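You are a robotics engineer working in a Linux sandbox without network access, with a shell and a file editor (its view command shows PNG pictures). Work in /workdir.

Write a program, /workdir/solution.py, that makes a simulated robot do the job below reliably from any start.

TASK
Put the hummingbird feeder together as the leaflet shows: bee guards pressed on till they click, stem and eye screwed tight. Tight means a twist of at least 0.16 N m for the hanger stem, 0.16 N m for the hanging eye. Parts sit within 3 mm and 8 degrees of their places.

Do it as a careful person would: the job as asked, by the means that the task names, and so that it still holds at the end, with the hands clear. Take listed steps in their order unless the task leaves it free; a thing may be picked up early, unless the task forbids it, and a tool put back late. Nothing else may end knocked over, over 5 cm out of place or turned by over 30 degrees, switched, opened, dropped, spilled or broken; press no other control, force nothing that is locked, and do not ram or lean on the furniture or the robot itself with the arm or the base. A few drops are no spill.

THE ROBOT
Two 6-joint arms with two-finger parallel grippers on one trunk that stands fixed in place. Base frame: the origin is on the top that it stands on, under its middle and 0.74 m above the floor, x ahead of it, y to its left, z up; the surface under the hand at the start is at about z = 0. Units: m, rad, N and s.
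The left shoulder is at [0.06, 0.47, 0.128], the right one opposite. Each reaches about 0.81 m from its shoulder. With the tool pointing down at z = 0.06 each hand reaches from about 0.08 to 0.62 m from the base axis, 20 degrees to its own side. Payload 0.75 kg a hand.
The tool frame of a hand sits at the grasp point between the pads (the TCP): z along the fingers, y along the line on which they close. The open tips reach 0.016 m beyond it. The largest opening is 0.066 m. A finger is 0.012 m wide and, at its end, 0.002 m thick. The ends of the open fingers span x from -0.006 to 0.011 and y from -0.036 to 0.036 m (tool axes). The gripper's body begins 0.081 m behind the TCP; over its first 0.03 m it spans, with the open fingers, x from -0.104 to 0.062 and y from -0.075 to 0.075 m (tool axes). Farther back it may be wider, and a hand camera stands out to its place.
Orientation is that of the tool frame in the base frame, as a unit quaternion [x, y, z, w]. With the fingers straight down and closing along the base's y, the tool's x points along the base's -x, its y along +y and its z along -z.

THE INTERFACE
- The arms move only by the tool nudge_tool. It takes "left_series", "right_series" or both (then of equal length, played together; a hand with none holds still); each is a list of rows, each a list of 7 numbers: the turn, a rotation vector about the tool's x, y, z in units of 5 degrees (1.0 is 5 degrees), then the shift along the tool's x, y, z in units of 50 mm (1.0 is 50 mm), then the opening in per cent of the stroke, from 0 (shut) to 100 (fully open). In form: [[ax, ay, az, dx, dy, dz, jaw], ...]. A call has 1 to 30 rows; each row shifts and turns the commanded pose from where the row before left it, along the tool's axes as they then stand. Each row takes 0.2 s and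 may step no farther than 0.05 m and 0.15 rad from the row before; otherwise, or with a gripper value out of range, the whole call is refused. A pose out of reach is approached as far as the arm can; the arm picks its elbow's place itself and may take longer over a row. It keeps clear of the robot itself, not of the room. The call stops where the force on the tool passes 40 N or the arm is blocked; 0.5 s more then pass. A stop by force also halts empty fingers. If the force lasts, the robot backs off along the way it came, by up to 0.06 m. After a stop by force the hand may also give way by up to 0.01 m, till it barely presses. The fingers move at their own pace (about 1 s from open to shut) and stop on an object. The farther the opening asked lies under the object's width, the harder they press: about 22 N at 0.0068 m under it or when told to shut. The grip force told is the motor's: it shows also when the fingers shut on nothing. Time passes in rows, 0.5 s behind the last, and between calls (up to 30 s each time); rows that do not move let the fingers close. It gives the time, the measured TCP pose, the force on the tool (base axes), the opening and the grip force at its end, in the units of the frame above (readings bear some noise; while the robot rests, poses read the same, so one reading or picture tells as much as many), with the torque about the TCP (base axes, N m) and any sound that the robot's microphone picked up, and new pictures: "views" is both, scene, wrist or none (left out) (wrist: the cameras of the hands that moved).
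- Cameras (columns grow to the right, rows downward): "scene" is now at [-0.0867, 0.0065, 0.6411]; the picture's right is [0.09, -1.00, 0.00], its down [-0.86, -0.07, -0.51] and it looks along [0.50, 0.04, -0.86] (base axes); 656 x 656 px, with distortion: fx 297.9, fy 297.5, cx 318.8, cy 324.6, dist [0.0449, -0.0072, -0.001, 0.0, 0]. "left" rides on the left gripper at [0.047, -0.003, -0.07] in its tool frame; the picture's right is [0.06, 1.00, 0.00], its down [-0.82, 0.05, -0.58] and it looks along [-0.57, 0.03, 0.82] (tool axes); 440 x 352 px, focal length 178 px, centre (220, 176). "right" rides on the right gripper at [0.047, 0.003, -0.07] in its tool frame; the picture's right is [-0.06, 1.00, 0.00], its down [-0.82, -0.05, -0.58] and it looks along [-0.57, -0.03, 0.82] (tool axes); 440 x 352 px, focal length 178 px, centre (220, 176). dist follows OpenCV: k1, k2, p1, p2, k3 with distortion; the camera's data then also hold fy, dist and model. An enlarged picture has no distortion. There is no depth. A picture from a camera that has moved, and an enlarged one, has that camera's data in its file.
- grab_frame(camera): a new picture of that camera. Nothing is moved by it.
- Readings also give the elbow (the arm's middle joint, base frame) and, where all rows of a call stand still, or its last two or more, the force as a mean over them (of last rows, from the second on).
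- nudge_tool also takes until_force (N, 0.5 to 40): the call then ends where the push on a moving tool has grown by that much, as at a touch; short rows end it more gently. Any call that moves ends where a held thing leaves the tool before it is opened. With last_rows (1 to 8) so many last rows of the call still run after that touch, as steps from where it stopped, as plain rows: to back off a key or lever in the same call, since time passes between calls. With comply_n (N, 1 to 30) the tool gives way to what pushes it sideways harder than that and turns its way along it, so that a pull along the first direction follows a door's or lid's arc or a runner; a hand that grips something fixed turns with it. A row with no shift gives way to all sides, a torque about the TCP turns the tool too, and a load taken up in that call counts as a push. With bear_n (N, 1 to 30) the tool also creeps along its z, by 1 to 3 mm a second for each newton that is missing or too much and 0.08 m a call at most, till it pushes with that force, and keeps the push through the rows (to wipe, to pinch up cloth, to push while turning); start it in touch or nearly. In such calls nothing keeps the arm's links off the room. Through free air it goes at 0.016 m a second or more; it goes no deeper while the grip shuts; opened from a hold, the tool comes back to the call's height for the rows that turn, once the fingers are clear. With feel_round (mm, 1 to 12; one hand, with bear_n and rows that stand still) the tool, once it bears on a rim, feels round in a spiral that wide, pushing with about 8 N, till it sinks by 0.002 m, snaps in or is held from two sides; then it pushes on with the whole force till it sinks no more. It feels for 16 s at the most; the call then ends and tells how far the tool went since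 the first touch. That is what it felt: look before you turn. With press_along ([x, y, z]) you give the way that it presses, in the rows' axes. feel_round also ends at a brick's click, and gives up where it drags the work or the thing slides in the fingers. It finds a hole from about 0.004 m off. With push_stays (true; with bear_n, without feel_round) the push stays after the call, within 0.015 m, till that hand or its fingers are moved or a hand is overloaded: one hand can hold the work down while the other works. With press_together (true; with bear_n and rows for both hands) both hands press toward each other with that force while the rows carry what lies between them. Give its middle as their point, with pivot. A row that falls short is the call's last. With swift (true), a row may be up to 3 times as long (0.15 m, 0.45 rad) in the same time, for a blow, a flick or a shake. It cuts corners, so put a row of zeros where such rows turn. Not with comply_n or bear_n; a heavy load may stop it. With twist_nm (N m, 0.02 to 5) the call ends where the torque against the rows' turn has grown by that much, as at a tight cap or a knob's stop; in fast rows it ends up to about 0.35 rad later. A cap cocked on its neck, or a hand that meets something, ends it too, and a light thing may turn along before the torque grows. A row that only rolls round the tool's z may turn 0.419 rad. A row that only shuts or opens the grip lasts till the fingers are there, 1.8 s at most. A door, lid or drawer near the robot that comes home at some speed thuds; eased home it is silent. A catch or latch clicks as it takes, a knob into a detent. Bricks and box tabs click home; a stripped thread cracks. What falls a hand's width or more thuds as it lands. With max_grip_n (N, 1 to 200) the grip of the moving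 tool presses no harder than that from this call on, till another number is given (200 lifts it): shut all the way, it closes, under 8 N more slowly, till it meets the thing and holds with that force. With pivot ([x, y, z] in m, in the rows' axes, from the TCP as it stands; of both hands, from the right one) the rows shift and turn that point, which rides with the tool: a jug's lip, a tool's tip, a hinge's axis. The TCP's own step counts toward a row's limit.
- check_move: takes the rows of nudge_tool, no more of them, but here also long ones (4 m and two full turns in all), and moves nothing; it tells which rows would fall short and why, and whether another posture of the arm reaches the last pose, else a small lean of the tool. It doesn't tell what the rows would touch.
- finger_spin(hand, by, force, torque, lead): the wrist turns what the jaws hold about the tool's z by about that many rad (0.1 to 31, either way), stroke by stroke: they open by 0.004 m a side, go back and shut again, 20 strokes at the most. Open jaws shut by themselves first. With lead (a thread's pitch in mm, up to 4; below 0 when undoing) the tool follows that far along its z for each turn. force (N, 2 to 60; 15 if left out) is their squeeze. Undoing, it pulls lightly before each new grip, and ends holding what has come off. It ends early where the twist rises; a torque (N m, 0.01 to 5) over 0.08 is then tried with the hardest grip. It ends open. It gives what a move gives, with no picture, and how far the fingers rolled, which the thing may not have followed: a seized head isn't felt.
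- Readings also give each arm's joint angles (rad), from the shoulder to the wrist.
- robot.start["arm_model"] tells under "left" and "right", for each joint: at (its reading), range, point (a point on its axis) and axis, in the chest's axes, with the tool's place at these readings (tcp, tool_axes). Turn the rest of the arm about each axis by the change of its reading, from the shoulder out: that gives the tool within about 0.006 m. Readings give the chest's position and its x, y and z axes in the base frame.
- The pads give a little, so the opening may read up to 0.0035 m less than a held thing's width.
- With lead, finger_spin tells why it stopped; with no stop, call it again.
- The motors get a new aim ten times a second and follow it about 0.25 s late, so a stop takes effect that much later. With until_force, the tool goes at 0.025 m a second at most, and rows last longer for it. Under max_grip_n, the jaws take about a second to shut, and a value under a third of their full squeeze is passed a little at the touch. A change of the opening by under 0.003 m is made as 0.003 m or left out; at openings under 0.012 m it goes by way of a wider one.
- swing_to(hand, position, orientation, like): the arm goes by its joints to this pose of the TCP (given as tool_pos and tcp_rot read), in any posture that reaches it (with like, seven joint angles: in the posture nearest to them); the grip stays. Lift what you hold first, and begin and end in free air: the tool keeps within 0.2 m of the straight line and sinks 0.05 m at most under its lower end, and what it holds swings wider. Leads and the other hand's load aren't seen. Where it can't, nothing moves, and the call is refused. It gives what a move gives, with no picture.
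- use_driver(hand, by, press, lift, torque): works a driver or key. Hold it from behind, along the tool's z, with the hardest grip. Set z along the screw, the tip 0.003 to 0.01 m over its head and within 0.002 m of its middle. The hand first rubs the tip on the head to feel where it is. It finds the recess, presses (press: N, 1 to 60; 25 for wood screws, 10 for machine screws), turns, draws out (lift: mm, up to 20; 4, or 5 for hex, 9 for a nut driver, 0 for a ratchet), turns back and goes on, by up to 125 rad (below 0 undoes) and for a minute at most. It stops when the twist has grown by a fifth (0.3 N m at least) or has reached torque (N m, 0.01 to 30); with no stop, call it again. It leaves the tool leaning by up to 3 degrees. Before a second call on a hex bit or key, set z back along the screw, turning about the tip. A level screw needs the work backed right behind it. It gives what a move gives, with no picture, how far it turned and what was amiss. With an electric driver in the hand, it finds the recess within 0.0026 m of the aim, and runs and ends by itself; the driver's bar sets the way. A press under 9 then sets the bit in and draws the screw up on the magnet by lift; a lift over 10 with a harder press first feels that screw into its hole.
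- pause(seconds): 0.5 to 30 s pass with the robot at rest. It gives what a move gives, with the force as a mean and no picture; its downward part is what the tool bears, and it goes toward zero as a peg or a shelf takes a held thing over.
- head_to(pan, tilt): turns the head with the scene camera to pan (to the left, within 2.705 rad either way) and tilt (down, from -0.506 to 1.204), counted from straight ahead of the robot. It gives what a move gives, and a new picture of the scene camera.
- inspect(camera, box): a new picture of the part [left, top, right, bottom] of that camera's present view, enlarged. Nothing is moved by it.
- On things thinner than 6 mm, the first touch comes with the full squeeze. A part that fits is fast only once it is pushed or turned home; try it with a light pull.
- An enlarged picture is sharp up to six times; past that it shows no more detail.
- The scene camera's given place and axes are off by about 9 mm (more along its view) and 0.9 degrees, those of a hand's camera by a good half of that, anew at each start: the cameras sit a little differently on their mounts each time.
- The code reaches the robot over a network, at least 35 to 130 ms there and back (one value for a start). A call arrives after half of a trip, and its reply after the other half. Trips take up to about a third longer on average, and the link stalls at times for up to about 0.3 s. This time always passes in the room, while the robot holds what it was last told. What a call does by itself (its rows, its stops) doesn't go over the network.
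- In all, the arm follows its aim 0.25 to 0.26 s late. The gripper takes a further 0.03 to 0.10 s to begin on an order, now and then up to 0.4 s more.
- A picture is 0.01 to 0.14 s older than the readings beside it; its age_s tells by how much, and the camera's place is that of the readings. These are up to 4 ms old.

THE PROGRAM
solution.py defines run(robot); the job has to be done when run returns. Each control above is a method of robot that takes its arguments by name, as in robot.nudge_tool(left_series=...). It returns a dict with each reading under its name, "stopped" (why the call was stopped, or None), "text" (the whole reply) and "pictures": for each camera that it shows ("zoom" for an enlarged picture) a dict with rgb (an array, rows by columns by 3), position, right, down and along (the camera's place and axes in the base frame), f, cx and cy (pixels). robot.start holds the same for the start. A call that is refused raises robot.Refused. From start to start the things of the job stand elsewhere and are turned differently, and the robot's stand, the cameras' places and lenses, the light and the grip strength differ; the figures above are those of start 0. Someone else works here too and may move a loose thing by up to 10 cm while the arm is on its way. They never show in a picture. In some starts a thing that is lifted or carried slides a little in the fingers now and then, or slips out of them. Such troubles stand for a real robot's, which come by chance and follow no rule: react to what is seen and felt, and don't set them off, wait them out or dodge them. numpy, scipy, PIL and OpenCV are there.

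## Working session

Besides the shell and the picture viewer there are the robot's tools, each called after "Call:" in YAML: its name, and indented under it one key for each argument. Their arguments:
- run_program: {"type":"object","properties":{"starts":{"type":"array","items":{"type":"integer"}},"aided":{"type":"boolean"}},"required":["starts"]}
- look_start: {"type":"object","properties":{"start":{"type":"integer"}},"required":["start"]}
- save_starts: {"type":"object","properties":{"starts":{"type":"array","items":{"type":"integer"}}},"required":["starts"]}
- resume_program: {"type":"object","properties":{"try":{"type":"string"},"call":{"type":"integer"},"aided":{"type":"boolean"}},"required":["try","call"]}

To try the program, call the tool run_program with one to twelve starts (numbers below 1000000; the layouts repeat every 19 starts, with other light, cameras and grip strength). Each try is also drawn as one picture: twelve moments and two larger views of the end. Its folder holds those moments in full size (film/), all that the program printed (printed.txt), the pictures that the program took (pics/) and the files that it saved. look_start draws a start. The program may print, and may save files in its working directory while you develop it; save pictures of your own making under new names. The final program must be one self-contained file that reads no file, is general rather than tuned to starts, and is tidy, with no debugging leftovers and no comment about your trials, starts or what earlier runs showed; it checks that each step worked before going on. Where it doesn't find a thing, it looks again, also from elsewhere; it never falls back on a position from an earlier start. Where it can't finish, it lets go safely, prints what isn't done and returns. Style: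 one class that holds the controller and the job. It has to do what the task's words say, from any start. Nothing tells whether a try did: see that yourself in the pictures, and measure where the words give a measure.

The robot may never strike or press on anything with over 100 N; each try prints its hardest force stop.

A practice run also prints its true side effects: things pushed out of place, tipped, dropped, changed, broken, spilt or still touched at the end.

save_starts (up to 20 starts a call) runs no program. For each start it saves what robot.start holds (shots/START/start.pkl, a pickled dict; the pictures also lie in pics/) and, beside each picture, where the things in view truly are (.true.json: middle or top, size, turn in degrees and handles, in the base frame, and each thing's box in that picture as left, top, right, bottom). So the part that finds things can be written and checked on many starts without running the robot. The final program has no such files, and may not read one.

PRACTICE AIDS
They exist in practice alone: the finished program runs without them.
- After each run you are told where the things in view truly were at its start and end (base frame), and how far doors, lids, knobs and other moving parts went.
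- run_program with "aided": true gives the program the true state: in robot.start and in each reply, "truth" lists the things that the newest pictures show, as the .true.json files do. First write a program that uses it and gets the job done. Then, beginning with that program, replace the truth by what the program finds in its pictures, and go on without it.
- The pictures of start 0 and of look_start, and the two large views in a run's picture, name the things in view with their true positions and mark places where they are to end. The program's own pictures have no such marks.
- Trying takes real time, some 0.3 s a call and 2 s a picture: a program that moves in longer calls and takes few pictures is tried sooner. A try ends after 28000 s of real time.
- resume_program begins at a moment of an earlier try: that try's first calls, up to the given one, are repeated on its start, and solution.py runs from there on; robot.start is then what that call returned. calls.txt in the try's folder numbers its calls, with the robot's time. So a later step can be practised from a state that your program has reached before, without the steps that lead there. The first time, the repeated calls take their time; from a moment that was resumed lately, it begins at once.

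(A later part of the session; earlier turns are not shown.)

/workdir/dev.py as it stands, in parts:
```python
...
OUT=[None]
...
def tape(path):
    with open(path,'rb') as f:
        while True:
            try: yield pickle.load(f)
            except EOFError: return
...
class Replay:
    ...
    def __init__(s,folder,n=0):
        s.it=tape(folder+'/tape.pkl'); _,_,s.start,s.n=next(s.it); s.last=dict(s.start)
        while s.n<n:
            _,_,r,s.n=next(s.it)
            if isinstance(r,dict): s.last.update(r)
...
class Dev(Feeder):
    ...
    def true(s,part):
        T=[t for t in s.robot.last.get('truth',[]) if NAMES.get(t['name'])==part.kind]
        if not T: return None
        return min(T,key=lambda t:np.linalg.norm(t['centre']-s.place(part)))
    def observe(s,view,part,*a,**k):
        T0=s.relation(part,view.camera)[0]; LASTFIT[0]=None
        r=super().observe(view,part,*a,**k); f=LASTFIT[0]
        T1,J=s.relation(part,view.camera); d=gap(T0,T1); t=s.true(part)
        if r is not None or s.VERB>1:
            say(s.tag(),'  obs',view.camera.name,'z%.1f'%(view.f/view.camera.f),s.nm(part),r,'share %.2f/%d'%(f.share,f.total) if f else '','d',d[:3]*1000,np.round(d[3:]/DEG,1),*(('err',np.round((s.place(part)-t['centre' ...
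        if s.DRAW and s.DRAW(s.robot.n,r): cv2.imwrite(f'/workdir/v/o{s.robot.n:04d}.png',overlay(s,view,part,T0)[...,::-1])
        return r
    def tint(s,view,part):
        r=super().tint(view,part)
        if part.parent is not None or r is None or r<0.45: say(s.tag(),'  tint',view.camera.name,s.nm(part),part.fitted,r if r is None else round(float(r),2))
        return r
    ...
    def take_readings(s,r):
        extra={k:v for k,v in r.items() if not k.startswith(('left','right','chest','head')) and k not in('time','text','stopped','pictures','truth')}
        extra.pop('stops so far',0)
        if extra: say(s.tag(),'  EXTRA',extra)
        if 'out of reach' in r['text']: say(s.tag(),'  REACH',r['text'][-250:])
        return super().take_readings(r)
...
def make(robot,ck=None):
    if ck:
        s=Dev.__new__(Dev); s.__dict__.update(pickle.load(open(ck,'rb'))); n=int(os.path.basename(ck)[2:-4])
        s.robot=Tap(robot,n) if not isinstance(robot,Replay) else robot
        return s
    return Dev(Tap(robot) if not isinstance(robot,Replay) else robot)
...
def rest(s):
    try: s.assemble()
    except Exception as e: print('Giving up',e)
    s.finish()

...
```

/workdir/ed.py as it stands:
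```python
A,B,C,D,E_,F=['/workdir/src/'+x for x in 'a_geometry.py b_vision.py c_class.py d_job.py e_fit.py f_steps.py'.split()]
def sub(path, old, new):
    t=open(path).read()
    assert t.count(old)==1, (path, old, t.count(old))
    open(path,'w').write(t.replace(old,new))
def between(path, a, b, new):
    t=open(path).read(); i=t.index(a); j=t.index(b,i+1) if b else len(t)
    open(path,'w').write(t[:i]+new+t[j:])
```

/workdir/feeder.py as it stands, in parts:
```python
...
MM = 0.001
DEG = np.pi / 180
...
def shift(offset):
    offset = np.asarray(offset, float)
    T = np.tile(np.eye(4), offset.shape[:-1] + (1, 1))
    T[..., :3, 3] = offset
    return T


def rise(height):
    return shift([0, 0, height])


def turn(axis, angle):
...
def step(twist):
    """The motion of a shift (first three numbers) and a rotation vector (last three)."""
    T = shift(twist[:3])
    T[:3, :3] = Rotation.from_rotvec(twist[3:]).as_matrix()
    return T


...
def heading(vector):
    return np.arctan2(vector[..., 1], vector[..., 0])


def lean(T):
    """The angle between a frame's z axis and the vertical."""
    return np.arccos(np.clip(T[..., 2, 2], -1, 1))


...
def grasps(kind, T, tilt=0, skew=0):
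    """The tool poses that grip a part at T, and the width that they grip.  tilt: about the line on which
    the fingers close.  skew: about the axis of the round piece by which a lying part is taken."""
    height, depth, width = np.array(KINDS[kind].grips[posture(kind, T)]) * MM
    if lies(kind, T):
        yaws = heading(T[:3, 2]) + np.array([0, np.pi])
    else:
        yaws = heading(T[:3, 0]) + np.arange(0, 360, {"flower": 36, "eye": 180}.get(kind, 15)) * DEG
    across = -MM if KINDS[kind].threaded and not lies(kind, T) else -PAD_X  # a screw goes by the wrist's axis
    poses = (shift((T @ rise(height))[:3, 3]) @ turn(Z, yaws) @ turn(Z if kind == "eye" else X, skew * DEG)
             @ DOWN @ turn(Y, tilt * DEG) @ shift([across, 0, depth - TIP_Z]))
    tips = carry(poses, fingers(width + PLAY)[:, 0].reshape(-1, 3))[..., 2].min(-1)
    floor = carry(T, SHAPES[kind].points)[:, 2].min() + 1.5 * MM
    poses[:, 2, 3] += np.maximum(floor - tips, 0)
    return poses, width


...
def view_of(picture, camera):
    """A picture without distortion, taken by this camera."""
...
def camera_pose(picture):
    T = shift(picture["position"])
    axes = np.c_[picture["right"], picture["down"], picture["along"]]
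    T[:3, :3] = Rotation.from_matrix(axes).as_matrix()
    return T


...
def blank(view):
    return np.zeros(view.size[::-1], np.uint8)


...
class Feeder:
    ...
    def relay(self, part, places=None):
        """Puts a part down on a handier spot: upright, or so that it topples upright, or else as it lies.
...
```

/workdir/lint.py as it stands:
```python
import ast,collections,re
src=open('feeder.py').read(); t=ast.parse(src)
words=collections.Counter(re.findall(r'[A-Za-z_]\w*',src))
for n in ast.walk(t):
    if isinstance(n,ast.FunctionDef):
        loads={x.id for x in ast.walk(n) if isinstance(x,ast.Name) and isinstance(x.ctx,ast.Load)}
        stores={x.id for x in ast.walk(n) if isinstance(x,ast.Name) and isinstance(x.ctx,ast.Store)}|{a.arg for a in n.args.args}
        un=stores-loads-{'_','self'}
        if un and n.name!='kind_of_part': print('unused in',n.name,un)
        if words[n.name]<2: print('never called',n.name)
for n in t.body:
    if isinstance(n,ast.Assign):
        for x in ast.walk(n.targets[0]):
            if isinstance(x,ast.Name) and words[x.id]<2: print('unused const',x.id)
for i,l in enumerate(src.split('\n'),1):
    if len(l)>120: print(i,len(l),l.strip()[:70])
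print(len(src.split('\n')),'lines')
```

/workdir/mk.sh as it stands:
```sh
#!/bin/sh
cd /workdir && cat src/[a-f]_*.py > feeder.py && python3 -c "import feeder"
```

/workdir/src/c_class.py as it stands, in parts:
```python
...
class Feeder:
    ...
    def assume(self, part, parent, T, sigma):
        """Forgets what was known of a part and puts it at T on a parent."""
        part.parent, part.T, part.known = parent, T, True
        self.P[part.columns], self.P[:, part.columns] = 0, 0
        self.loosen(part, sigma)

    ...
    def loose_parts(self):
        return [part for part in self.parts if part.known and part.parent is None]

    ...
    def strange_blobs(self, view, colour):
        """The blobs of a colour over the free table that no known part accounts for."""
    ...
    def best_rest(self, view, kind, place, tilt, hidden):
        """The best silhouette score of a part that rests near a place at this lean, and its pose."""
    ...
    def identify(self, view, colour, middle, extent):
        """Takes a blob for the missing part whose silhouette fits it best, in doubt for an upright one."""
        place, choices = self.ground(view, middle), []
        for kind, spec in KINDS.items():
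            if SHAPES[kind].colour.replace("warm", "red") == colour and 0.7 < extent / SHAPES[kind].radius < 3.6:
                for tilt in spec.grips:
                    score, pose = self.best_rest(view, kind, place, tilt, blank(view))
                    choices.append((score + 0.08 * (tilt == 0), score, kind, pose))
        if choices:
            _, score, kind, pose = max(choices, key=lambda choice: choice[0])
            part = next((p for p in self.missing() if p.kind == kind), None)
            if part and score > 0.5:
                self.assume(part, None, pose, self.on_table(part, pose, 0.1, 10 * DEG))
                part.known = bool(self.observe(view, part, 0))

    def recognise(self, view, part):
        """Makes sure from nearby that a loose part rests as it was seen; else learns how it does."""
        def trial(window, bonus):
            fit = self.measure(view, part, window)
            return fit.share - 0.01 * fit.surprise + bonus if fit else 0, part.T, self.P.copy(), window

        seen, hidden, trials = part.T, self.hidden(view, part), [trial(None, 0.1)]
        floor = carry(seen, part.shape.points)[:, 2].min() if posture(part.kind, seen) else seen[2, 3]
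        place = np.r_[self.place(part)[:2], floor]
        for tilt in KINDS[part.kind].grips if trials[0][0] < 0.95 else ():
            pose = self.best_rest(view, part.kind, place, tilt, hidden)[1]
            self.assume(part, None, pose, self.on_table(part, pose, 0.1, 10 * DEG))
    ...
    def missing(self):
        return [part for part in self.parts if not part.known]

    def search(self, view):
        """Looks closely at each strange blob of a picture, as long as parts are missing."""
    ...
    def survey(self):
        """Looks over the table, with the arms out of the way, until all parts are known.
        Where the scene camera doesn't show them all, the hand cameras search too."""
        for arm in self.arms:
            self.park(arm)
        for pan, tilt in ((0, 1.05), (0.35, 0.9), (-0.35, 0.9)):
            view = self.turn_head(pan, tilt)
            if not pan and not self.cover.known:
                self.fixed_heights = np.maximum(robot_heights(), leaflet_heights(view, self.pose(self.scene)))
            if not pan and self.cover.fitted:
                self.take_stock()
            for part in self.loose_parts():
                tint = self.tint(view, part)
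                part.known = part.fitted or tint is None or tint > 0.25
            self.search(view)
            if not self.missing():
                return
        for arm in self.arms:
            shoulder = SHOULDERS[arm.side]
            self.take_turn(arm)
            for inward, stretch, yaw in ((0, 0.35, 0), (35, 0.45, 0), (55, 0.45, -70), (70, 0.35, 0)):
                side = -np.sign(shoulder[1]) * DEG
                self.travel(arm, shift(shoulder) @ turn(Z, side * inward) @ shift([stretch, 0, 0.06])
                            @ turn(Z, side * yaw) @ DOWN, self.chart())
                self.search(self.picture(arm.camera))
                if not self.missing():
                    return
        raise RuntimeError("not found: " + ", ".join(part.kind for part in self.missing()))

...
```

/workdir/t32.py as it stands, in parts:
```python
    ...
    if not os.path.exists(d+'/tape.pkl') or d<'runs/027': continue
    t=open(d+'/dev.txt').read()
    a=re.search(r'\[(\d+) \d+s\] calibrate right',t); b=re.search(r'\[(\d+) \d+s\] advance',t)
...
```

Call:
run_program:
  starts: [60,61,62,63,64,65,66,67,68,69]
  aided: true

```text
start 60: the program ran to its end; ended at 231 s after 143 calls; force stops 0; side effects: none; picture: runs/035_start60/film.png
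truly, at the start (base frame, m): feeder dish middle [0.332, 0.174, 0.032], turned 123.0 degrees; feeder cover middle [0.447, 0.443, 0.014], turned -89.0 degrees; feeder flower middle [0.368, -0.161, 0.008], turned -20.0 degrees; feeder flower middle [0.469, -0.318, 0.008], turned 38.0 degrees; feeder flower middle [0.061, -0.246, 0.008], turned 102.0 degrees; feeder flower middle [0.208, -0.28, 0.008], turned -76.0 degrees; feeder flower middle [0.264, -0.06, 0.008], turned 2.0 degrees; ant moat middle [0.454, -0.01, 0.012], turned -33.0 degrees; bee guard middle [0.216, -0.031, 0.008], turned -165.0 degrees; bee guard middle [0.41, -0.249, 0.008], turned -168.0 degrees; bee guard middle [0.262, 0.018, 0.008], turned -74.0 degrees; bee guard middle [0.288, -0.354, 0.008], turned -94.0 degrees; bee guard middle [0.046, -0.121, 0.008], turned 98.0 degrees; hanger stem middle [0.55, 0.254, 0.01], turned -55.0 degrees; hanging eye middle [0.238, -0.21, 0.008], turned 59.0 degrees; hummingbird feeder leaflet middle [0.623, -0.234, 0.133], turned -85.0 degrees
truly, at the end (base frame, m): feeder dish middle [0.276, 0.004, 0.032], turned 84.0 degrees; feeder cover middle [0.216, 0.151, 0.03], turned -90.0 degrees; feeder flower middle [0.368, -0.161, 0.008], turned -20.0 degrees; feeder flower middle [0.469, -0.318, 0.008], turned 38.0 degrees; feeder flower middle [0.061, -0.246, 0.008], turned 102.0 degrees; feeder flower middle [0.208, -0.28, 0.008], turned -76.0 degrees; feeder flower middle [0.493, 0.177, 0.008], turned 62.0 degrees; ant moat middle [0.454, -0.01, 0.012], turned -33.0 degrees; bee guard middle [0.292, 0.329, 0.008], turned -85.0 degrees; bee guard middle [0.41, -0.249, 0.008], turned -168.0 degrees; bee guard middle [0.19, 0.265, 0.008], turned 40.0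 degrees; bee guard middle [0.288, -0.354, 0.008], turned -94.0 degrees; bee guard middle [0.046, -0.121, 0.008], turned 98.0 degrees; hanger stem middle [0.554, 0.256, 0.01], turned 22.0 degrees; hanging eye middle [0.238, -0.21, 0.008], turned 59.0 degrees; hummingbird feeder leaflet middle [0.623, -0.234, 0.133], turned -85.0 degrees
Setback: not found: cover
too many setbacks
dish 0.15 [([0.216, 0.151, 0.03], 10)]
Not done: cover, flower, flower, flower, flower, flower, guard, guard, guard, guard, guard, stem, moat, eye

start 61: the program ran to its end; ended at 212 s after 131 calls; force stops 0; side effects: none; picture: runs/035_start61/film.png
truly, at the start (base frame, m): feeder dish middle [0.342, 0.068, 0.032], turned -96.0 degrees; feeder cover middle [0.335, 0.406, 0.014], turned 160.0 degrees; feeder flower middle [0.192, 0.23, 0.008], turned 14.0 degrees; feeder flower middle [0.197, -0.169, 0.008], turned 5.0 degrees; feeder flower middle [0.053, 0.077, 0.008], turned -123.0 degrees; feeder flower middle [0.132, -0.256, 0.008], turned -159.0 degrees; feeder flower middle [0.37, -0.168, 0.008], turned 30.0 degrees; ant moat middle [0.166, 0.072, 0.012], turned -178.0 degrees; bee guard middle [0.516, 0.115, 0.008], turned -131.0 degrees; bee guard middle [0.307, -0.153, 0.008], turned -50.0 degrees; bee guard middle [0.239, -0.101, 0.008], turned -51.0 degrees; bee guard middle [0.287, -0.088, 0.008], turned 31.0 degrees; bee guard middle [0.368, -0.087, 0.008], turned 130.0 degrees; hanger stem middle [0.568, 0.226, 0.01], turned 150.0 degrees; hanging eye middle [0.122, -0.16, 0.008], turned 43.0 degrees; hummingbird feeder leaflet middle [0.538, -0.256, 0.133], turned -94.0 degrees
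truly, at the end (base frame, m): feeder dish middle [0.266, -0.003, 0.032], turned -114.0 degrees; feeder cover middle [0.227, 0.083, 0.04], turned 161.0 degrees; feeder flower middle [0.192, 0.23, 0.008], turned 14.0 degrees; feeder flower middle [0.197, -0.169, 0.008], turned 5.0 degrees; feeder flower middle [0.053, 0.077, 0.008], turned -123.0 degrees; feeder flower middle [0.132, -0.256, 0.008], turned -159.0 degrees; feeder flower middle [0.37, -0.168, 0.008], turned 30.0 degrees; ant moat middle [0.309, 0.222, 0.012], turned -178.0 degrees; bee guard middle [0.516, 0.115, 0.008], turned -131.0 degrees; bee guard middle [0.307, -0.153, 0.008], turned -50.0 degrees; bee guard middle [0.23, -0.251, 0.008], turned -32.0 degrees; bee guard middle [0.305, -0.251, 0.008], turned 28.0 degrees; bee guard middle [0.368, -0.087, 0.008], turned 130.0 degrees; hanger stem middle [0.568, 0.226, 0.01], turned 150.0 degrees; hanging eye middle [0.122, -0.16, 0.008], turned 43.0 degrees; hummingbird feeder leaflet middle [0.538, -0.256, 0.133], turned -94.0 degrees
Setback: there is no free way
too many setbacks
dish 0.09 [([0.227, 0.083, 0.04], 15)]
Not done: cover, flower, flower, flower, flower, flower, guard, guard, guard, guard, guard, stem, moat, eye

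start 62: the program ran to its end; ended at 336 s after 193 calls; force stops 0; side effects: none; picture: runs/035_start62/film.png
truly, at the start (base frame, m): feeder dish middle [0.388, 0.108, 0.032], turned 8.0 degrees; feeder cover middle [0.291, 0.463, 0.014], turned -64.0 degrees; feeder flower middle [0.209, -0.265, 0.008], turned 14.0 degrees; feeder flower middle [0.399, -0.173, 0.008], turned 119.0 degrees; feeder flower middle [0.069, -0.063, 0.008], turned 180.0 degrees; feeder flower middle [0.145, -0.227, 0.008], turned 83.0 degrees; feeder flower middle [0.147, 0.026, 0.008], turned -66.0 degrees; ant moat middle [0.338, 0.25, 0.012], turned -32.0 degrees; bee guard middle [0.086, -0.13, 0.008], turned 31.0 degrees; bee guard middle [0.319, -0.091, 0.008], turned -22.0 degrees; bee guard middle [0.269, 0.037, 0.008], turned -166.0 degrees; bee guard middle [0.239, 0.084, 0.008], turned 106.0 degrees; bee guard middle [0.322, -0.161, 0.008], turned -150.0 degrees; hanger stem middle [0.489, 0.343, 0.01], turned 68.0 degrees; hanging eye middle [0.289, -0.037, 0.008], turned -110.0 degrees; hummingbird feeder leaflet middle [0.616, -0.116, 0.133], turned -92.0 degrees
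truly, at the end (base frame, m): feeder dish middle [0.258, -0.004, 0.032], turned 48.0 degrees; feeder cover middle [0.219, 0.082, 0.039], turned -62.0 degrees; feeder flower middle [0.209, -0.265, 0.008], turned 14.0 degrees; feeder flower middle [0.399, -0.173, 0.008], turned 119.0 degrees; feeder flower middle [0.274, 0.194, 0.008], turned 86.0 degrees; feeder flower middle [0.145, -0.227, 0.008], turned 83.0 degrees; feeder flower middle [0.199, 0.194, 0.008], turned -131.0 degrees; ant moat middle [0.338, 0.25, 0.012], turned -32.0 degrees; bee guard middle [0.086, -0.13, 0.008], turned 31.0 degrees; bee guard middle [0.326, -0.251, 0.008], turned -30.0 degrees; bee guard middle [0.251, 0.295, 0.008], turned 156.0 degrees; bee guard middle [0.451, 0.245, 0.008], turned 166.0 degrees; bee guard middle [0.322, -0.161, 0.008], turned -150.0 degrees; hanger stem middle [0.489, 0.343, 0.01], turned 68.0 degrees; hanging eye middle [0.424, -0.105, 0.025], turned 73.0 degrees
Setback: the guard doesn't get down to the table
Setback: the guard has slipped out of the fingers
Setback: not found: dish, cover
too many setbacks
dish 0.04 [([0.219, 0.082, 0.039], 15)]
Not done: cover, flower, flower, flower, flower, flower, guard, guard, guard, guard, guard, stem, moat, eye

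start 63: the program crashed; ended at 167 s after 91 calls; force stops 0; side effects: feeder cover is still touched; picture: runs/035_start63/film.png
truly, at the start (base frame, m): feeder dish middle [0.415, 0.118, 0.032], turned 0.0 degrees; feeder cover middle [0.326, 0.448, 0.014], turned 8.0 degrees; feeder flower middle [0.226, -0.082, 0.008], turned -110.0 degrees; feeder flower middle [0.108, -0.294, 0.008], turned 61.0 degrees; feeder flower middle [0.225, -0.011, 0.008], turned 16.0 degrees; feeder flower middle [0.355, -0.062, 0.008], turned -150.0 degrees; feeder flower middle [0.193, -0.171, 0.008], turned 9.0 degrees; ant moat middle [0.247, 0.168, 0.012], turned 96.0 degrees; bee guard middle [0.163, -0.251, 0.008], turned 177.0 degrees; bee guard middle [0.297, -0.144, 0.008], turned 163.0 degrees; bee guard middle [0.383, -0.16, 0.008], turned -84.0 degrees; bee guard middle [0.071, 0.156, 0.008], turned -66.0 degrees; bee guard middle [0.386, -0.334, 0.008], turned 71.0 degrees; hanger stem middle [0.149, 0.259, 0.01], turned 160.0 degrees; hanging eye middle [0.293, 0.264, 0.008], turned -86.0 degrees; hummingbird feeder leaflet middle [0.653, -0.19, 0.133], turned -88.0 degrees
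truly, at the end (base frame, m): feeder dish middle [0.261, -0.003, 0.032], turned -20.0 degrees; feeder cover middle [0.121, 0.193, 0.096], turned 15.0 degrees; feeder flower middle [0.251, -0.225, 0.008], turned -102.0 degrees; feeder flower middle [0.108, -0.294, 0.008], turned 61.0 degrees; feeder flower middle [0.252, -0.3, 0.008], turned 42.0 degrees; feeder flower middle [0.325, -0.225, 0.008], turned 59.0 degrees; feeder flower middle [0.193, -0.171, 0.008], turned 9.0 degrees; ant moat middle [0.247, 0.168, 0.012], turned 96.0 degrees; bee guard middle [0.163, -0.251, 0.008], turned 177.0 degrees; bee guard middle [0.297, -0.144, 0.008], turned 163.0 degrees; bee guard middle [0.383, -0.16, 0.008], turned -84.0 degrees; bee guard middle [0.071, 0.156, 0.008], turned -66.0 degrees; bee guard middle [0.386, -0.334, 0.008], turned 71.0 degrees; hanging eye middle [0.293, 0.264, 0.008], turned -86.0 degrees
Traceback (most recent call last):
  File "solution.py", line 12, in run
    s.travel(arm,T,s.chart()); s.set_jaw(arm,STROKE); s.forget(s.cover); s.withdraw(arm); s.park(arm); s.save('dropped')
    ~~~~~~~~^^^^^^^^^^^^^^^^^
  File "/workdir/feeder.py", line 1238, in travel
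    self.confirm(arm, T, 20 * MM)
    ~~~~~~~~~~~~^^^^^^^^^^^^^^^^^
  File "/workdir/feeder.py", line 1127, in confirm
    require(np.linalg.norm((self.pose(arm.tool) - T)[:3, 3]) < tolerance, "the hand hasn't got to its aim")
    ~~~~~~~^^^^^^^^^^^^^^^^^^^^^^^^^^^^^^^^^^^^^^^^^^^^^^^^^^^^^^^^^^^^^^^^^^^^^^^^^^^^^^^^^^^^^^^^^^^^^^^^
  File "/workdir/feeder.py", line 23, in require
    raise RuntimeError(trouble)
RuntimeError: the hand hasn't got to its aim

start 64: the program ran to its end; ended at 288 s after 186 calls; force stops 0; side effects: feeder cover is still touched; picture: runs/035_start64/film.png
truly, at the start (base frame, m): feeder dish middle [0.467, 0.138, 0.032], turned 40.0 degrees; feeder cover middle [0.457, 0.406, 0.014], turned 105.0 degrees; feeder flower middle [0.409, -0.195, 0.008], turned -90.0 degrees; feeder flower middle [0.444, -0.063, 0.008], turned -13.0 degrees; feeder flower middle [0.313, -0.082, 0.008], turned -178.0 degrees; feeder flower middle [0.24, 0.031, 0.008], turned -93.0 degrees; feeder flower middle [0.485, -0.124, 0.008], turned -127.0 degrees; ant moat middle [0.128, 0.136, 0.012], turned 35.0 degrees; bee guard middle [0.341, -0.203, 0.008], turned -171.0 degrees; bee guard middle [0.269, 0.26, 0.008], turned 139.0 degrees; bee guard middle [0.273, -0.204, 0.008], turned -116.0 degrees; bee guard middle [0.315, 0.072, 0.008], turned 26.0 degrees; bee guard middle [0.171, -0.061, 0.008], turned -50.0 degrees; hanger stem middle [0.187, 0.314, 0.01], turned 144.0 degrees; hanging eye middle [0.352, -0.282, 0.008], turned -88.0 degrees; hummingbird feeder leaflet middle [0.68, -0.215, 0.133], turned -99.0 degrees
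truly, at the end (base frame, m): feeder dish middle [0.264, -0.003, 0.032], turned -2.0 degrees; feeder cover middle [0.168, 0.342, 0.071], turned 104.0 degrees; feeder flower middle [0.409, -0.195, 0.008], turned -90.0 degrees; feeder flower middle [0.444, -0.063, 0.008], turned -13.0 degrees; feeder flower middle [0.178, -0.225, 0.008], turned 166.0 degrees; feeder flower middle [0.255, -0.3, 0.008], turned -50.0 degrees; feeder flower middle [0.485, -0.124, 0.008], turned -127.0 degrees; ant moat middle [0.128, 0.136, 0.012], turned 35.0 degrees; bee guard middle [0.341, -0.203, 0.008], turned -171.0 degrees; bee guard middle [0.269, 0.26, 0.008], turned 139.0 degrees; bee guard middle [0.273, -0.204, 0.008], turned -116.0 degrees; bee guard middle [0.329, 0.198, 0.008], turned 29.0 degrees; bee guard middle [0.205, 0.198, 0.008], turned -87.0 degrees; hanger stem middle [0.19, 0.318, 0.01], turned 67.0 degrees; hanging eye middle [0.352, -0.282, 0.008], turned -88.0 degrees
Setback: not found: cover, stem
too many setbacks
stem 0.05 [([0.168, 0.342, 0.071], 25)]
Not done: cover, flower, flower, flower, flower, flower, guard, guard, guard, guard, guard, stem, moat, eye

start 65: the program ran to its end; ended at 212 s after 133 calls; force stops 0; side effects: none; picture: runs/035_start65/film.png
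truly, at the start (base frame, m): feeder dish middle [0.532, 0.357, 0.032], turned -104.0 degrees; feeder cover middle [0.268, 0.331, 0.014], turned -168.0 degrees; feeder flower middle [0.342, -0.107, 0.008], turned 161.0 degrees; feeder flower middle [0.413, -0.009, 0.008], turned 3.0 degrees; feeder flower middle [0.259, -0.154, 0.008], turned -176.0 degrees; feeder flower middle [0.126, -0.249, 0.008], turned -124.0 degrees; feeder flower middle [0.45, -0.175, 0.008], turned 111.0 degrees; ant moat middle [0.255, -0.007, 0.012], turned 41.0 degrees; bee guard middle [0.316, -0.293, 0.008], turned 41.0 degrees; bee guard middle [0.243, -0.364, 0.008], turned -23.0 degrees; bee guard middle [0.467, -0.349, 0.008], turned 149.0 degrees; bee guard middle [0.43, -0.077, 0.008], turned 144.0 degrees; bee guard middle [0.317, -0.207, 0.008], turned 157.0 degrees; hanger stem middle [0.487, 0.013, 0.01], turned -80.0 degrees; hanging eye middle [0.537, 0.225, 0.008], turned 87.0 degrees; hummingbird feeder leaflet middle [0.66, -0.283, 0.133], turned -97.0 degrees
truly, at the end (base frame, m): feeder dish middle [0.253, 0.0, 0.032], turned 155.0 degrees; feeder cover middle [0.368, 0.154, 0.033], turned -169.0 degrees; feeder flower middle [0.342, -0.107, 0.008], turned 161.0 degrees; feeder flower middle [0.413, -0.009, 0.008], turned 3.0 degrees; feeder flower middle [0.259, -0.154, 0.008], turned -176.0 degrees; feeder flower middle [0.126, -0.249, 0.008], turned -124.0 degrees; feeder flower middle [0.45, -0.175, 0.008], turned 111.0 degrees; ant moat middle [0.392, 0.124, 0.012], turned 79.0 degrees; bee guard middle [0.316, -0.293, 0.008], turned 41.0 degrees; bee guard middle [0.243, -0.364, 0.008], turned -23.0 degrees; bee guard middle [0.467, -0.349, 0.008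], turned 149.0 degrees; bee guard middle [0.43, -0.077, 0.008], turned 144.0 degrees; bee guard middle [0.317, -0.207, 0.008], turned 157.0 degrees; hanger stem middle [0.487, 0.013, 0.01], turned -80.0 degrees; hanging eye middle [0.537, 0.225, 0.008], turned 87.0 degrees; hummingbird feeder leaflet middle [0.66, -0.283, 0.133], turned -97.0 degrees
Setback: not found: moat
too many setbacks
moat 0.03 [([0.368, 0.154, 0.033], 11)]
Not done: cover, flower, flower, flower, flower, flower, guard, guard, guard, guard, guard, stem, moat, eye

start 66: the program ran to its end; ended at 257 s after 159 calls; force stops 0; side effects: none; picture: runs/035_start66/film.png
truly, at the start (base frame, m): feeder dish middle [0.332, 0.014, 0.032], turned 173.0 degrees; feeder cover middle [0.332, 0.386, 0.014], turned 31.0 degrees; feeder flower middle [0.253, -0.243, 0.008], turned -150.0 degrees; feeder flower middle [0.302, -0.352, 0.008], turned -41.0 degrees; feeder flower middle [0.157, -0.205, 0.008], turned -2.0 degrees; feeder flower middle [0.389, -0.167, 0.008], turned -85.0 degrees; feeder flower middle [0.161, 0.017, 0.008], turned -38.0 degrees; ant moat middle [0.142, -0.116, 0.012], turned -175.0 degrees; bee guard middle [0.447, 0.13, 0.008], turned 136.0 degrees; bee guard middle [0.299, -0.171, 0.008], turned -126.0 degrees; bee guard middle [0.206, -0.153, 0.008], turned -148.0 degrees; bee guard middle [0.456, -0.109, 0.008], turned -88.0 degrees; bee guard middle [0.316, -0.294, 0.008], turned 133.0 degrees; hanger stem middle [0.16, 0.147, 0.01], turned 76.0 degrees; hanging eye middle [0.308, 0.166, 0.008], turned 150.0 degrees; hummingbird feeder leaflet middle [0.637, -0.178, 0.133], turned -94.0 degrees
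truly, at the end (base frame, m): feeder dish middle [0.255, -0.002, 0.032], turned 174.0 degrees; feeder cover middle [0.253, 0.222, 0.028], turned 25.0 degrees; feeder flower middle [0.253, -0.243, 0.008], turned -150.0 degrees; feeder flower middle [0.302, -0.352, 0.008], turned -41.0 degrees; feeder flower middle [0.157, -0.205, 0.008], turned -2.0 degrees; feeder flower middle [0.389, -0.167, 0.008], turned -85.0 degrees; ant moat middle [0.342, -0.228, 0.012], turned -176.0 degrees; bee guard middle [0.447, 0.13, 0.008], turned 136.0 degrees; bee guard middle [0.299, -0.171, 0.008], turned -126.0 degrees; bee guard middle [0.206, -0.153, 0.008], turned -148.0 degrees; bee guard middle [0.456, -0.109, 0.008], turned -88.0 degrees; bee guard middle [0.316, -0.294, 0.008], turned 133.0 degrees; hanger stem middle [0.16, 0.147, 0.01], turned 76.0 degrees; hanging eye middle [0.303, 0.166, 0.009], turned 150.0 degrees
Setback: the dish isn't as it was seen
Setback: not found: cover
too many setbacks
eye 0.07 [([0.253, 0.222, 0.028], 8)]
Not done: cover, flower, flower, flower, flower, flower, guard, guard, guard, guard, guard, stem, moat, eye

start 67: the program ran to its end; ended at 252 s after 142 calls; force stops 0; side effects: none; picture: runs/035_start67/film.png
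truly, at the start (base frame, m): feeder dish middle [0.232, 0.085, 0.032], turned 83.0 degrees; feeder cover middle [0.366, 0.328, 0.014], turned -4.0 degrees; feeder flower middle [0.319, -0.137, 0.008], turned -25.0 degrees; feeder flower middle [0.219, -0.351, 0.008], turned 50.0 degrees; feeder flower middle [0.085, -0.225, 0.008], turned 177.0 degrees; feeder flower middle [0.155, 0.21, 0.008], turned -2.0 degrees; feeder flower middle [0.295, -0.35, 0.008], turned 91.0 degrees; ant moat middle [0.091, -0.134, 0.012], turned -50.0 degrees; bee guard middle [0.284, -0.078, 0.008], turned -136.0 degrees; bee guard middle [0.291, -0.245, 0.008], turned -106.0 degrees; bee guard middle [0.441, 0.071, 0.008], turned -159.0 degrees; bee guard middle [0.166, -0.214, 0.008], turned -27.0 degrees; bee guard middle [0.253, -0.235, 0.008], turned -137.0 degrees; hanger stem middle [0.409, -0.035, 0.01], turned -19.0 degrees; hanging eye middle [0.188, -0.091, 0.008], turned 170.0 degrees; hummingbird feeder leaflet middle [0.559, -0.297, 0.133], turned -91.0 degrees
truly, at the end (base frame, m): feeder dish middle [0.273, 0.003, 0.032], turned 81.0 degrees; feeder cover middle [0.197, 0.059, 0.039], turned -4.0 degrees; feeder flower middle [0.319, -0.137, 0.008], turned -25.0 degrees; feeder flower middle [0.219, -0.351, 0.008], turned 50.0 degrees; feeder flower middle [0.085, -0.225, 0.008], turned 177.0 degrees; feeder flower middle [0.155, 0.21, 0.008], turned -2.0 degrees; feeder flower middle [0.295, -0.35, 0.008], turned 91.0 degrees; ant moat middle [0.091, -0.134, 0.012], turned -50.0 degrees; bee guard middle [0.389, -0.221, 0.008], turned -33.0 degrees; bee guard middle [0.291, -0.245, 0.008], turned -106.0 degrees; bee guard middle [0.441, 0.071, 0.008],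 turned -159.0 degrees; bee guard middle [0.166, -0.214, 0.008], turned -27.0 degrees; bee guard middle [0.253, -0.235, 0.008], turned -137.0 degrees; hanger stem middle [0.414, -0.145, 0.044], turned 99.0 degrees; hanging eye middle [0.213, -0.193, 0.008], turned 70.0 degrees; hummingbird feeder leaflet middle [0.559, -0.297, 0.133], turned -91.0 degrees
Setback: not found: dish, cover
too many setbacks
dish 0.012 [([0.197, 0.059, 0.039], 15)]
Not done: cover, flower, flower, flower, flower, flower, guard, guard, guard, guard, guard, stem, moat, eye

start 68: the program ran to its end; ended at 405 s after 255 calls; force stops 0; side effects: none; picture: runs/035_start68/film.png
truly, at the start (base frame, m): feeder dish middle [0.33, -0.1, 0.032], turned -90.0 degrees; feeder cover middle [0.143, 0.242, 0.014], turned -51.0 degrees; feeder flower middle [0.177, -0.163, 0.008], turned 6.0 degrees; feeder flower middle [0.37, -0.404, 0.008], turned -59.0 degrees; feeder flower middle [0.411, -0.264, 0.008], turned -29.0 degrees; feeder flower middle [0.441, -0.046, 0.008], turned 1.0 degrees; feeder flower middle [0.188, 0.044, 0.008], turned 40.0 degrees; ant moat middle [0.24, -0.232, 0.012], turned -26.0 degrees; bee guard middle [0.343, -0.225, 0.008], turned 130.0 degrees; bee guard middle [0.204, -0.404, 0.008], turned -85.0 degrees; bee guard middle [0.159, -0.309, 0.008], turned -132.0 degrees; bee guard middle [0.387, -0.211, 0.008], turned 170.0 degrees; bee guard middle [0.219, -0.079, 0.008], turned -153.0 degrees; hanger stem middle [0.518, 0.039, 0.01], turned -1.0 degrees; hanging eye middle [0.518, -0.118, 0.008], turned 136.0 degrees; hummingbird feeder leaflet middle [0.622, -0.46, 0.133], turned -97.0 degrees
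truly, at the end (base frame, m): feeder dish middle [0.263, -0.008, 0.032], turned -92.0 degrees; feeder cover middle [0.395, 0.12, 0.029], turned -51.0 degrees; feeder flower middle [0.177, -0.163, 0.008], turned 6.0 degrees; feeder flower middle [0.37, -0.404, 0.008], turned -59.0 degrees; feeder flower middle [0.411, -0.264, 0.008], turned -29.0 degrees; feeder flower middle [0.441, -0.046, 0.008], turned 1.0 degrees; ant moat middle [0.24, -0.232, 0.012], turned -26.0 degrees; bee guard middle [0.343, -0.225, 0.008], turned 130.0 degrees; bee guard middle [0.204, -0.404, 0.008], turned -85.0 degrees; bee guard middle [0.159, -0.309, 0.008], turned -132.0 degrees; bee guard middle [0.387, -0.211, 0.008], turned 170.0 degrees; bee guard middle [0.329, 0.187, 0.008], turned -73.0 degrees; hanger stem middle [0.518, 0.035, 0.01], turned -79.0 degrees; hanging eye middle [0.518, -0.118, 0.008], turned 136.0 degrees; hummingbird feeder leaflet middle [0.622, -0.46, 0.133], turned -97.0 degrees
Setback: the left camera doesn't agree with the arm's model
too many setbacks
flower 0.01 [([0.395, 0.12, 0.029], 0)]
Not done: cover, flower, flower, flower, flower, flower, guard, guard, guard, guard, guard, stem, moat, eye

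start 69: the program ran to its end; ended at 216 s after 128 calls; force stops 0; side effects: none; picture: runs/035_start69/film.png
truly, at the start (base frame, m): feeder dish middle [0.372, 0.002, 0.032], turned -87.0 degrees; feeder cover middle [0.392, 0.373, 0.014], turned 134.0 degrees; feeder flower middle [0.186, -0.172, 0.008], turned 58.0 degrees; feeder flower middle [0.343, -0.305, 0.008], turned -41.0 degrees; feeder flower middle [0.167, -0.347, 0.008], turned 135.0 degrees; feeder flower middle [0.554, 0.107, 0.008], turned 37.0 degrees; feeder flower middle [0.416, -0.405, 0.008], turned 171.0 degrees; ant moat middle [0.362, 0.176, 0.012], turned 17.0 degrees; bee guard middle [0.342, -0.484, 0.008], turned 166.0 degrees; bee guard middle [0.262, -0.12, 0.008], turned 22.0 degrees; bee guard middle [0.295, 0.126, 0.008], turned -169.0 degrees; bee guard middle [0.363, -0.216, 0.008], turned -50.0 degrees; bee guard middle [0.418, -0.33, 0.008], turned 18.0 degrees; hanger stem middle [0.406, -0.135, 0.01], turned 35.0 degrees; hanging eye middle [0.449, -0.248, 0.008], turned -120.0 degrees; hummingbird feeder leaflet middle [0.651, -0.261, 0.133], turned -96.0 degrees
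truly, at the end (base frame, m): feeder dish middle [0.249, 0.002, 0.032], turned -45.0 degrees; feeder cover middle [0.198, 0.114, 0.034], turned 134.0 degrees; feeder flower middle [0.186, -0.172, 0.008], turned 58.0 degrees; feeder flower middle [0.343, -0.305, 0.008], turned -41.0 degrees; feeder flower middle [0.167, -0.347, 0.008], turned 135.0 degrees; feeder flower middle [0.554, 0.107, 0.008], turned 37.0 degrees; feeder flower middle [0.416, -0.405, 0.008], turned 171.0 degrees; ant moat middle [0.362, 0.176, 0.012], turned 17.0 degrees; bee guard middle [0.342, -0.484, 0.008], turned 166.0 degrees; bee guard middle [0.289, -0.2, 0.008], turned 20.0 degrees; bee guard middle [0.295, 0.126, 0.008], turned -169.0 degrees; bee guard middle [0.363, -0.216, 0.008], turned -50.0 degrees; bee guard middle [0.418, -0.33, 0.008], turned 18.0 degrees; hanger stem middle [0.406, -0.135, 0.01], turned 35.0 degrees; hanging eye middle [0.449, -0.248, 0.008], turned -120.0 degrees
Setback: not found: cover
too many setbacks
dish 0.12 [([0.198, 0.114, 0.034], 12)]
Not done: cover, flower, flower, flower, flower, flower, guard, guard, guard, guard, guard, stem, moat, eye
```

```bash
cd /workdir && for d in runs/0{27,29,30,31,34}*; do grep -m1 "obs scene z.* cover1" $d/dev.txt | awk '{printf "%s ", $9}'; done; echo; for d in runs/035*; do echo $d $(sed -n '/CHECKPOINT dropped/,$p' $d/dev.txt | grep "obs scene z.* cover1" | awk '{printf "%s:%s ", $7, $9}'); done
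cat > t34.py <<'E'
from dev import *
import glob,re
ims=[]
for d in sorted(glob.glob('runs/035*')):
    m=re.search(r'\[(\d+) \d+s\] CHECKPOINT dropped',open(d+'/dev.txt').read())
    if not m: continue
    for name,kw,r,n in tape(d+'/tape.pkl'):
        if n>int(m[1]) and name=='head_to':
            im=np.ascontiguousarray(r['pictures']['scene']['rgb'][190:400,120:420]); im=cv2.resize(im,None,fx=1.6,fy=1.6); cv2.putText(im,d[-2:],(4,14),0,0.5,(255,0,255),1); ims.append(im); break
cv2.imwrite('v/a.png',np.vstack([np.hstack(ims[i:i+3]) for i in range(0,9,3)])[...,::-1])
E
python3 t34.py; grep -n "PLAY =" src/*.py; grep -B25 -A12 "doesn't get down" runs/035_start62/dev.txt | grep -v tint | cut -c1-170
```

```text
0.94/1526 0.67/1389 0.70/1332 0.75/1100 0.74/1373 0.69/1314 0.79/1829 0.95/1679 0.94/1558 0.74/1181 0.74/1452 0.74/1306 0.95/1520 0.69/1387 0.72/1379 0.69/1312 0.78/1833 0.66/1554 0.74/1173 0.65/1341 0.81/1268 0.94/1579 0.70/1614 0.67/1700 0.66/1343 0.77/1270 0.94/1571 0.71/1240 0.77/1040 0.73/1613 0.75/1179 0.71/1329 0.93/1535 0.74/1381 0.66/1340 0.75/1110 0.78/1087 0.69/1258 0.80/1041 0.77/1182 0.76/1114 0.68/1520 0.74/1227 0.69/1464 0.93/1582 0.69/1311 0.70/1530 0.68/1240 
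runs/035_start60 False:0.21/1523 False:0.19/1514 False:0.17/1794
runs/035_start61
runs/035_start62
runs/035_start63
runs/035_start64
runs/035_start65
runs/035_start66
runs/035_start67 False:0.32/1447 False:0.29/1531 False:0.27/1513 False:0.28/1518
runs/035_start68 True:0.89/1284 True:0.89/1284
runs/035_start69 False:0.18/1607 False:0.20/1602 False:0.20/1632 False:0.16/1871
src/a_geometry.py:113:PLAY = 16 * MM  # how much wider than a part the fingers open
[56 115s]   grip flower6 w 32.3 N 32.8
[57 115s]   obs left z3.7 flower6 True share 1.00/285 d [-0.22  0.57 -0.14] [-0.1  0.2 -0. ] err [ 1.2  2.3 -0.8] tilt 0
[58 117s]   go l 4 [ 79 -61  55] e [ 0.3  0.1 -1.7] dq [-1  3 -2  5  0 -4] F [0.5, 0.0, -1.5]
[58 117s] put_down left flower6 [276 199   0]/0
[59 122s]   go l 20 [276 191  55] e [ 0.7 -0.2 -2.2] dq [  5   1   2  -7 -10  -4] F [-0.5, 0.2, 1.1]
[60 122s]   obs left z3.7 flower6 True share 1.00/285 d [-0.07 -0.01 -0.24] [ 0.1 -0.   0.1] err [1.  4.1 1. ] tilt 1
[61 124s]   go l 4 [275 190  22] e [-0.1 -0.8 -1.6] dq [-1  1  2 -1 -8 -6] F [0.6, -0.1, 1.2]
[62 125s]   go l 2 [275 190  18] e [-0.3 -1.2  3.6] dq [-1 -8 -3 -2  5 -2] F [-2.2, -0.2, 10.5]
[64 128s]   go l 5 [274 192  64] e [-1.   0.2 -3.4] dq [ 1  6  3 -6 -5 -1] F [0.7, 1.1, -1.8]
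[64 128s] relay guard7
[64 128s] pick right guard7 [324 -88  20]/180
[65 133s]   go l 16 [278 470 250] e [-1.9 -0.1 -0. ] dq [ 1 -4  4 -1  4 -4] F [1.6, 0.6, 1.1]
[66 137s]   go r 14 [325 -89  59] e [ 1.2 -1.2 -0.5] dq [-2 -3  6 -3 -7 -9] F [-0.7, -2.3, 0.4]
[67 137s]   obs right z4.3 guard7 True share 1.00/164 d [ 0.51 -0.02  0.02] [ 0.  0. -0.] err [1.6 4.1 0. ] tilt 0
[67 137s]   recog guard7 0:1.00/0 0:1.00/0 now 0 true 0
[68 139s]   go r 5 [325 -87  21] e [1.5 0.3 1.1] dq [-3 -1 -2  0 -2 -3] F [0.0, 0.3, 0.4]
[69 140s]   go r 1 [324 -87  20] e [-0.4 -0.2  0.1] dq [ 0 -1  1  2  1  0] F [-0.7, -1.2, 0.8]
[70 141s]   grip guard7 w 14.7 N 32.7
[71 141s]   obs right z5.9 guard7 True share 0.79/168 d [ 0.12  0.15 -0.04] [ 0.2 -0.3 -2.4] err [2.1 3.9 0.2] tilt 0
[72 143s]   go r 4 [323 -87  59] e [-1.3 -0.5 -0.9] dq [ 1 -2  6  2 -4  2] F [-0.3, 0.2, -2.4]
[72 143s] put_down right guard7 [ 325 -250    0]/0
[73 145s]   go r 8 [ 328 -250   59] e [ 0.5  0.6 -0.9] dq [ 3  2  1 -6 -5  7] F [1.6, 1.6, -1.3]
[74 145s]   obs right z5.9 guard7 True share 0.78/167 d [ 0.03  0.01 -0.09] [ 0.9 -0.8 -0.1] err [2.9 3.5 0.1] tilt 0
[75 147s]   go r 4 [ 329 -248   30] e [2.1 2.2 3.8] dq [ -1  -5 -10   4   6  -6] F [-2.2, -1.7, 12.6]
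[76 149s]   go r 3 [ 331 -247   30] e [ 3.8  3.1 12.3] dq [ -1 -23 -19   2  24  -5] F [-7.4, -5.7, 28.9]
[76 149s] put_down RAISED RuntimeError("the guard doesn't get down to the table") 
[76 149s] FREE HANDS
[76 149s] withdraw right
[77 150s]   EXTRA {'stopped in row 3 (right hand)': 'the held thing left the tool; the commanded pose is now the measured one'}
[79 152s] withdraw RAISED RuntimeError('the guard has slipped out of the fingers') 
[79 152s] FREE HANDS
[80 153s] withdraw right
[81 154s]   go r 4 [ 330 -249   83] e [-1.1 -0.8 -1.1] dq [0 3 0 0 5 2] F [0.0, 0.1, -2.1]
[81 154s] survey
[82 158s]   go r 10 [ 281 -468  249] e [ 1.3  1.6 -0.9] dq [ 6  7 -2  1  0 10] F [0.0, 0.9, -1.7]
[84 159s]   obs scene z4.0 guard7 True share 0.92/39 d [ 0.16 -0.35 -0.02] [ 0. -0. -0.] err [ 2.8  4.  -0. ] tilt 0
[84 159s] set_dish
[84 159s] relay guard8
```

```bash
cd /workdir && cat > e63.py <<'E'
from ed import *
sub(C,"""                part.known = bool(self.observe(view, part, 0))

""","""                part.known = bool(self.observe(view, part, 0))
            if part is self.cover and (self.setbacks > 1 or not part.known):
                self.find_fallen_cover(view, place)

    def find_fallen_cover(self, view, place):
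        \"\"\"Finds the cover also where it lies on something, raised or leaning.\"\"\"
        rests = [self.best_rest(view, "cover", place + [0, 0, 0 if tilt else 0.012], tilt, blank(view))
                 for tilt in (0, 7, 11, 15, 20, 26)]
        pose = max(rests, key=lambda rest: rest[0])[1]
        self.assume(self.cover, None, pose, [0.1, 0.1, 0.015, 5 * DEG, 5 * DEG, 30 * DEG])
        self.cover.known = bool(self.observe(view, self.cover, 3 * MM, turn(Z, np.arange(-12, 12) * 3 * DEG)))

""")
sub(C,"""            if not self.missing():
                return
        for arm in self.arms:
            shoulder""","""            if not self.missing():
                return
        raised = self.cover.known and not self.cover.fitted and self.pose(self.cover)[2, 3] > 4 * MM
        if raised and self.calibrated and self.relay(self.cover):  # what is missing may lie under it
            return self.survey()
        for arm in self.arms:
            shoulder""")
sub(A,"""    poses = (shift((T @ rise(height))[:3, 3]) @ turn(Z, yaws) @ turn(Z if kind == "eye" else X, skew * DEG)
""","""    slant = np.cross([0, 0, 1], T[:3, 2]) * (kind == "cover")  # it may lean on something
    poses = (shift((T @ rise(height))[:3, 3]) @ step(np.r_[0, 0, 0, slant])
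             @ turn(Z, yaws) @ turn(Z if kind == "eye" else X, skew * DEG)
""")
E
python3 e63.py && ./mk.sh && python3 lint.py; cat > t35.py <<'E'
from dev import *
import glob,re,dev
for d in sorted(glob.glob('runs/035*')):
    m=re.search(r'\[(\d+) \d+s\] CHECKPOINT dropped',open(d+'/dev.txt').read())
    if not m: continue
    n0=int(m[1]); s=make(Replay(d,n0),f'{d}/ck{n0}.pkl'); dev.OUT[0]=sys.stdout; print(d)
    for name,kw,r,n in tape(d+'/tape.pkl'):
        if n>n0 and name=='head_to':
            if s.cover.known: break
            s.head.T=camera_pose(r['pictures']['scene'])
        if n>n0 and name=='inspect' and kw['camera']=='scene' and not s.cover.known:
            s.robot.last.update(r); s.robot.n=n; t=time.process_time()
            v=view_of(r['pictures']['zoom'],s.scene)
            for p in s.loose_parts():
                if (s.tint(v,p) or 1)<0.25: p.known=False
            for middle,extent,whole in s.strange_blobs(v,'red'):
                if whole: s.identify(v,'red',middle,extent)
            if s.cover.known: print('   lean %.1f'%(lean(s.cover.T)/DEG),'yaw %.0f'%(heading(s.cover.T[:3,0])/DEG%72),s.true(s.cover)['yaw']%72,'%.1fs'%(time.process_time()-t))
E
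python3 t35.py | grep -v tint | cut -c1-170
```

```text
never called __init__
1849 lines
runs/035_start60
[99 172s]   obs scene z4.0 cover1 False share 0.15/1528 d [0. 0. 0.] [ 0. -0.  0.] err [ -6.8  -4.5 -16.2] tilt 10
[99 172s]   obs scene z4.0 cover1 True share 0.95/1558 d [-0.93 -0.02 -2.8 ] [ -1.6   0.1 -21.8] err [-15.6  -4.8   0.4] tilt 10
   lean 9.5 yaw 37 54.0 2.3s
runs/035_start61
[99 168s]   obs scene z4.0 cover1 True share 0.94/1703 d [-0.52 -0.1   0.  ] [ 0.1 -0.9 16.1] err [-4.7  2.9 -0.3] tilt 15
   lean 15.2 yaw 69 17.0 2.5s
runs/035_start62
[149 266s]   obs scene z4.0 cover1 True share 0.94/1313 d [0.19 0.55 0.4 ] [-0.1 -0.9  2.3] err [0.3 2.5 1.3] tilt 15
   lean 14.9 yaw 64 10.0 2.3s
runs/035_start64
[110 193s]   obs scene z4.0 cover1 True share 0.92/1565 d [-11.73  -7.18  27.19] [4.7 6.4 3.6] err [-1.9  0.5 -0.6] tilt 25
   lean 25.4 yaw 16 32.0 1.5s
runs/035_start65
[72 130s]   obs scene z4.0 cover1 True share 0.92/1224 d [-0.11 -0.55 -0.14] [ 0.3 -0.6 26.9] err [ 7.2 -3.  -0.2] tilt 11
   lean 11.4 yaw 28 47.0 1.5s
runs/035_start66
[101 186s]   obs scene z4.0 cover1 True share 0.94/1444 d [0.14 0.79 1.48] [ 1.1  0.6 -2.5] err [ 7.   5.1 -0.1] tilt 8
   lean 8.2 yaw 8 25.0 1.5s
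runs/035_start67
[100 187s]   obs scene z4.0 cover1 False share 0.31/1304 d [ 0. -0. -0.] [-0. -0.  0.] err [ -7.3  -6.4 -25.2] tilt 15
[100 187s]   obs scene z4.0 cover1 True share 0.96/1431 d [-0.35 -0.32 -0.74] [-0.4 -0.4 26.7] err [-14.   -5.1  -0. ] tilt 15
   lean 14.7 yaw 48 68.0 1.6s
runs/035_start68
[89 155s]   obs scene z4.0 cover1 False share 0.50/1269 d [-0.  0.  0.] [0. 0. 0.] err [  9.7  15.2 -15.2] tilt 0
[89 155s]   obs scene z4.0 cover1 True share 0.88/1284 d [1.01 1.69 3.32] [-0.1 -0.2  1.3] err [-1.7 10.9  0.1] tilt 0
   lean 0.2 yaw 3 21.0 1.6s
runs/035_start69
[81 151s]   obs scene z4.0 cover1 False share 0.15/1623 d [0. 0. 0.] [-0.  0. -0.] err [ 21.1  -0.1 -20.2] tilt 12
[81 151s]   obs scene z4.0 cover1 True share 0.95/1649 d [0.18 0.69 0.83] [  1.   -0.2 -26. ] err [12.8 -1.2  0. ] tilt 12
   lean 11.9 yaw 44 62.0 1.9s
```

```bash
cd /workdir && echo 11 > tries
```

```text
(no output)
```

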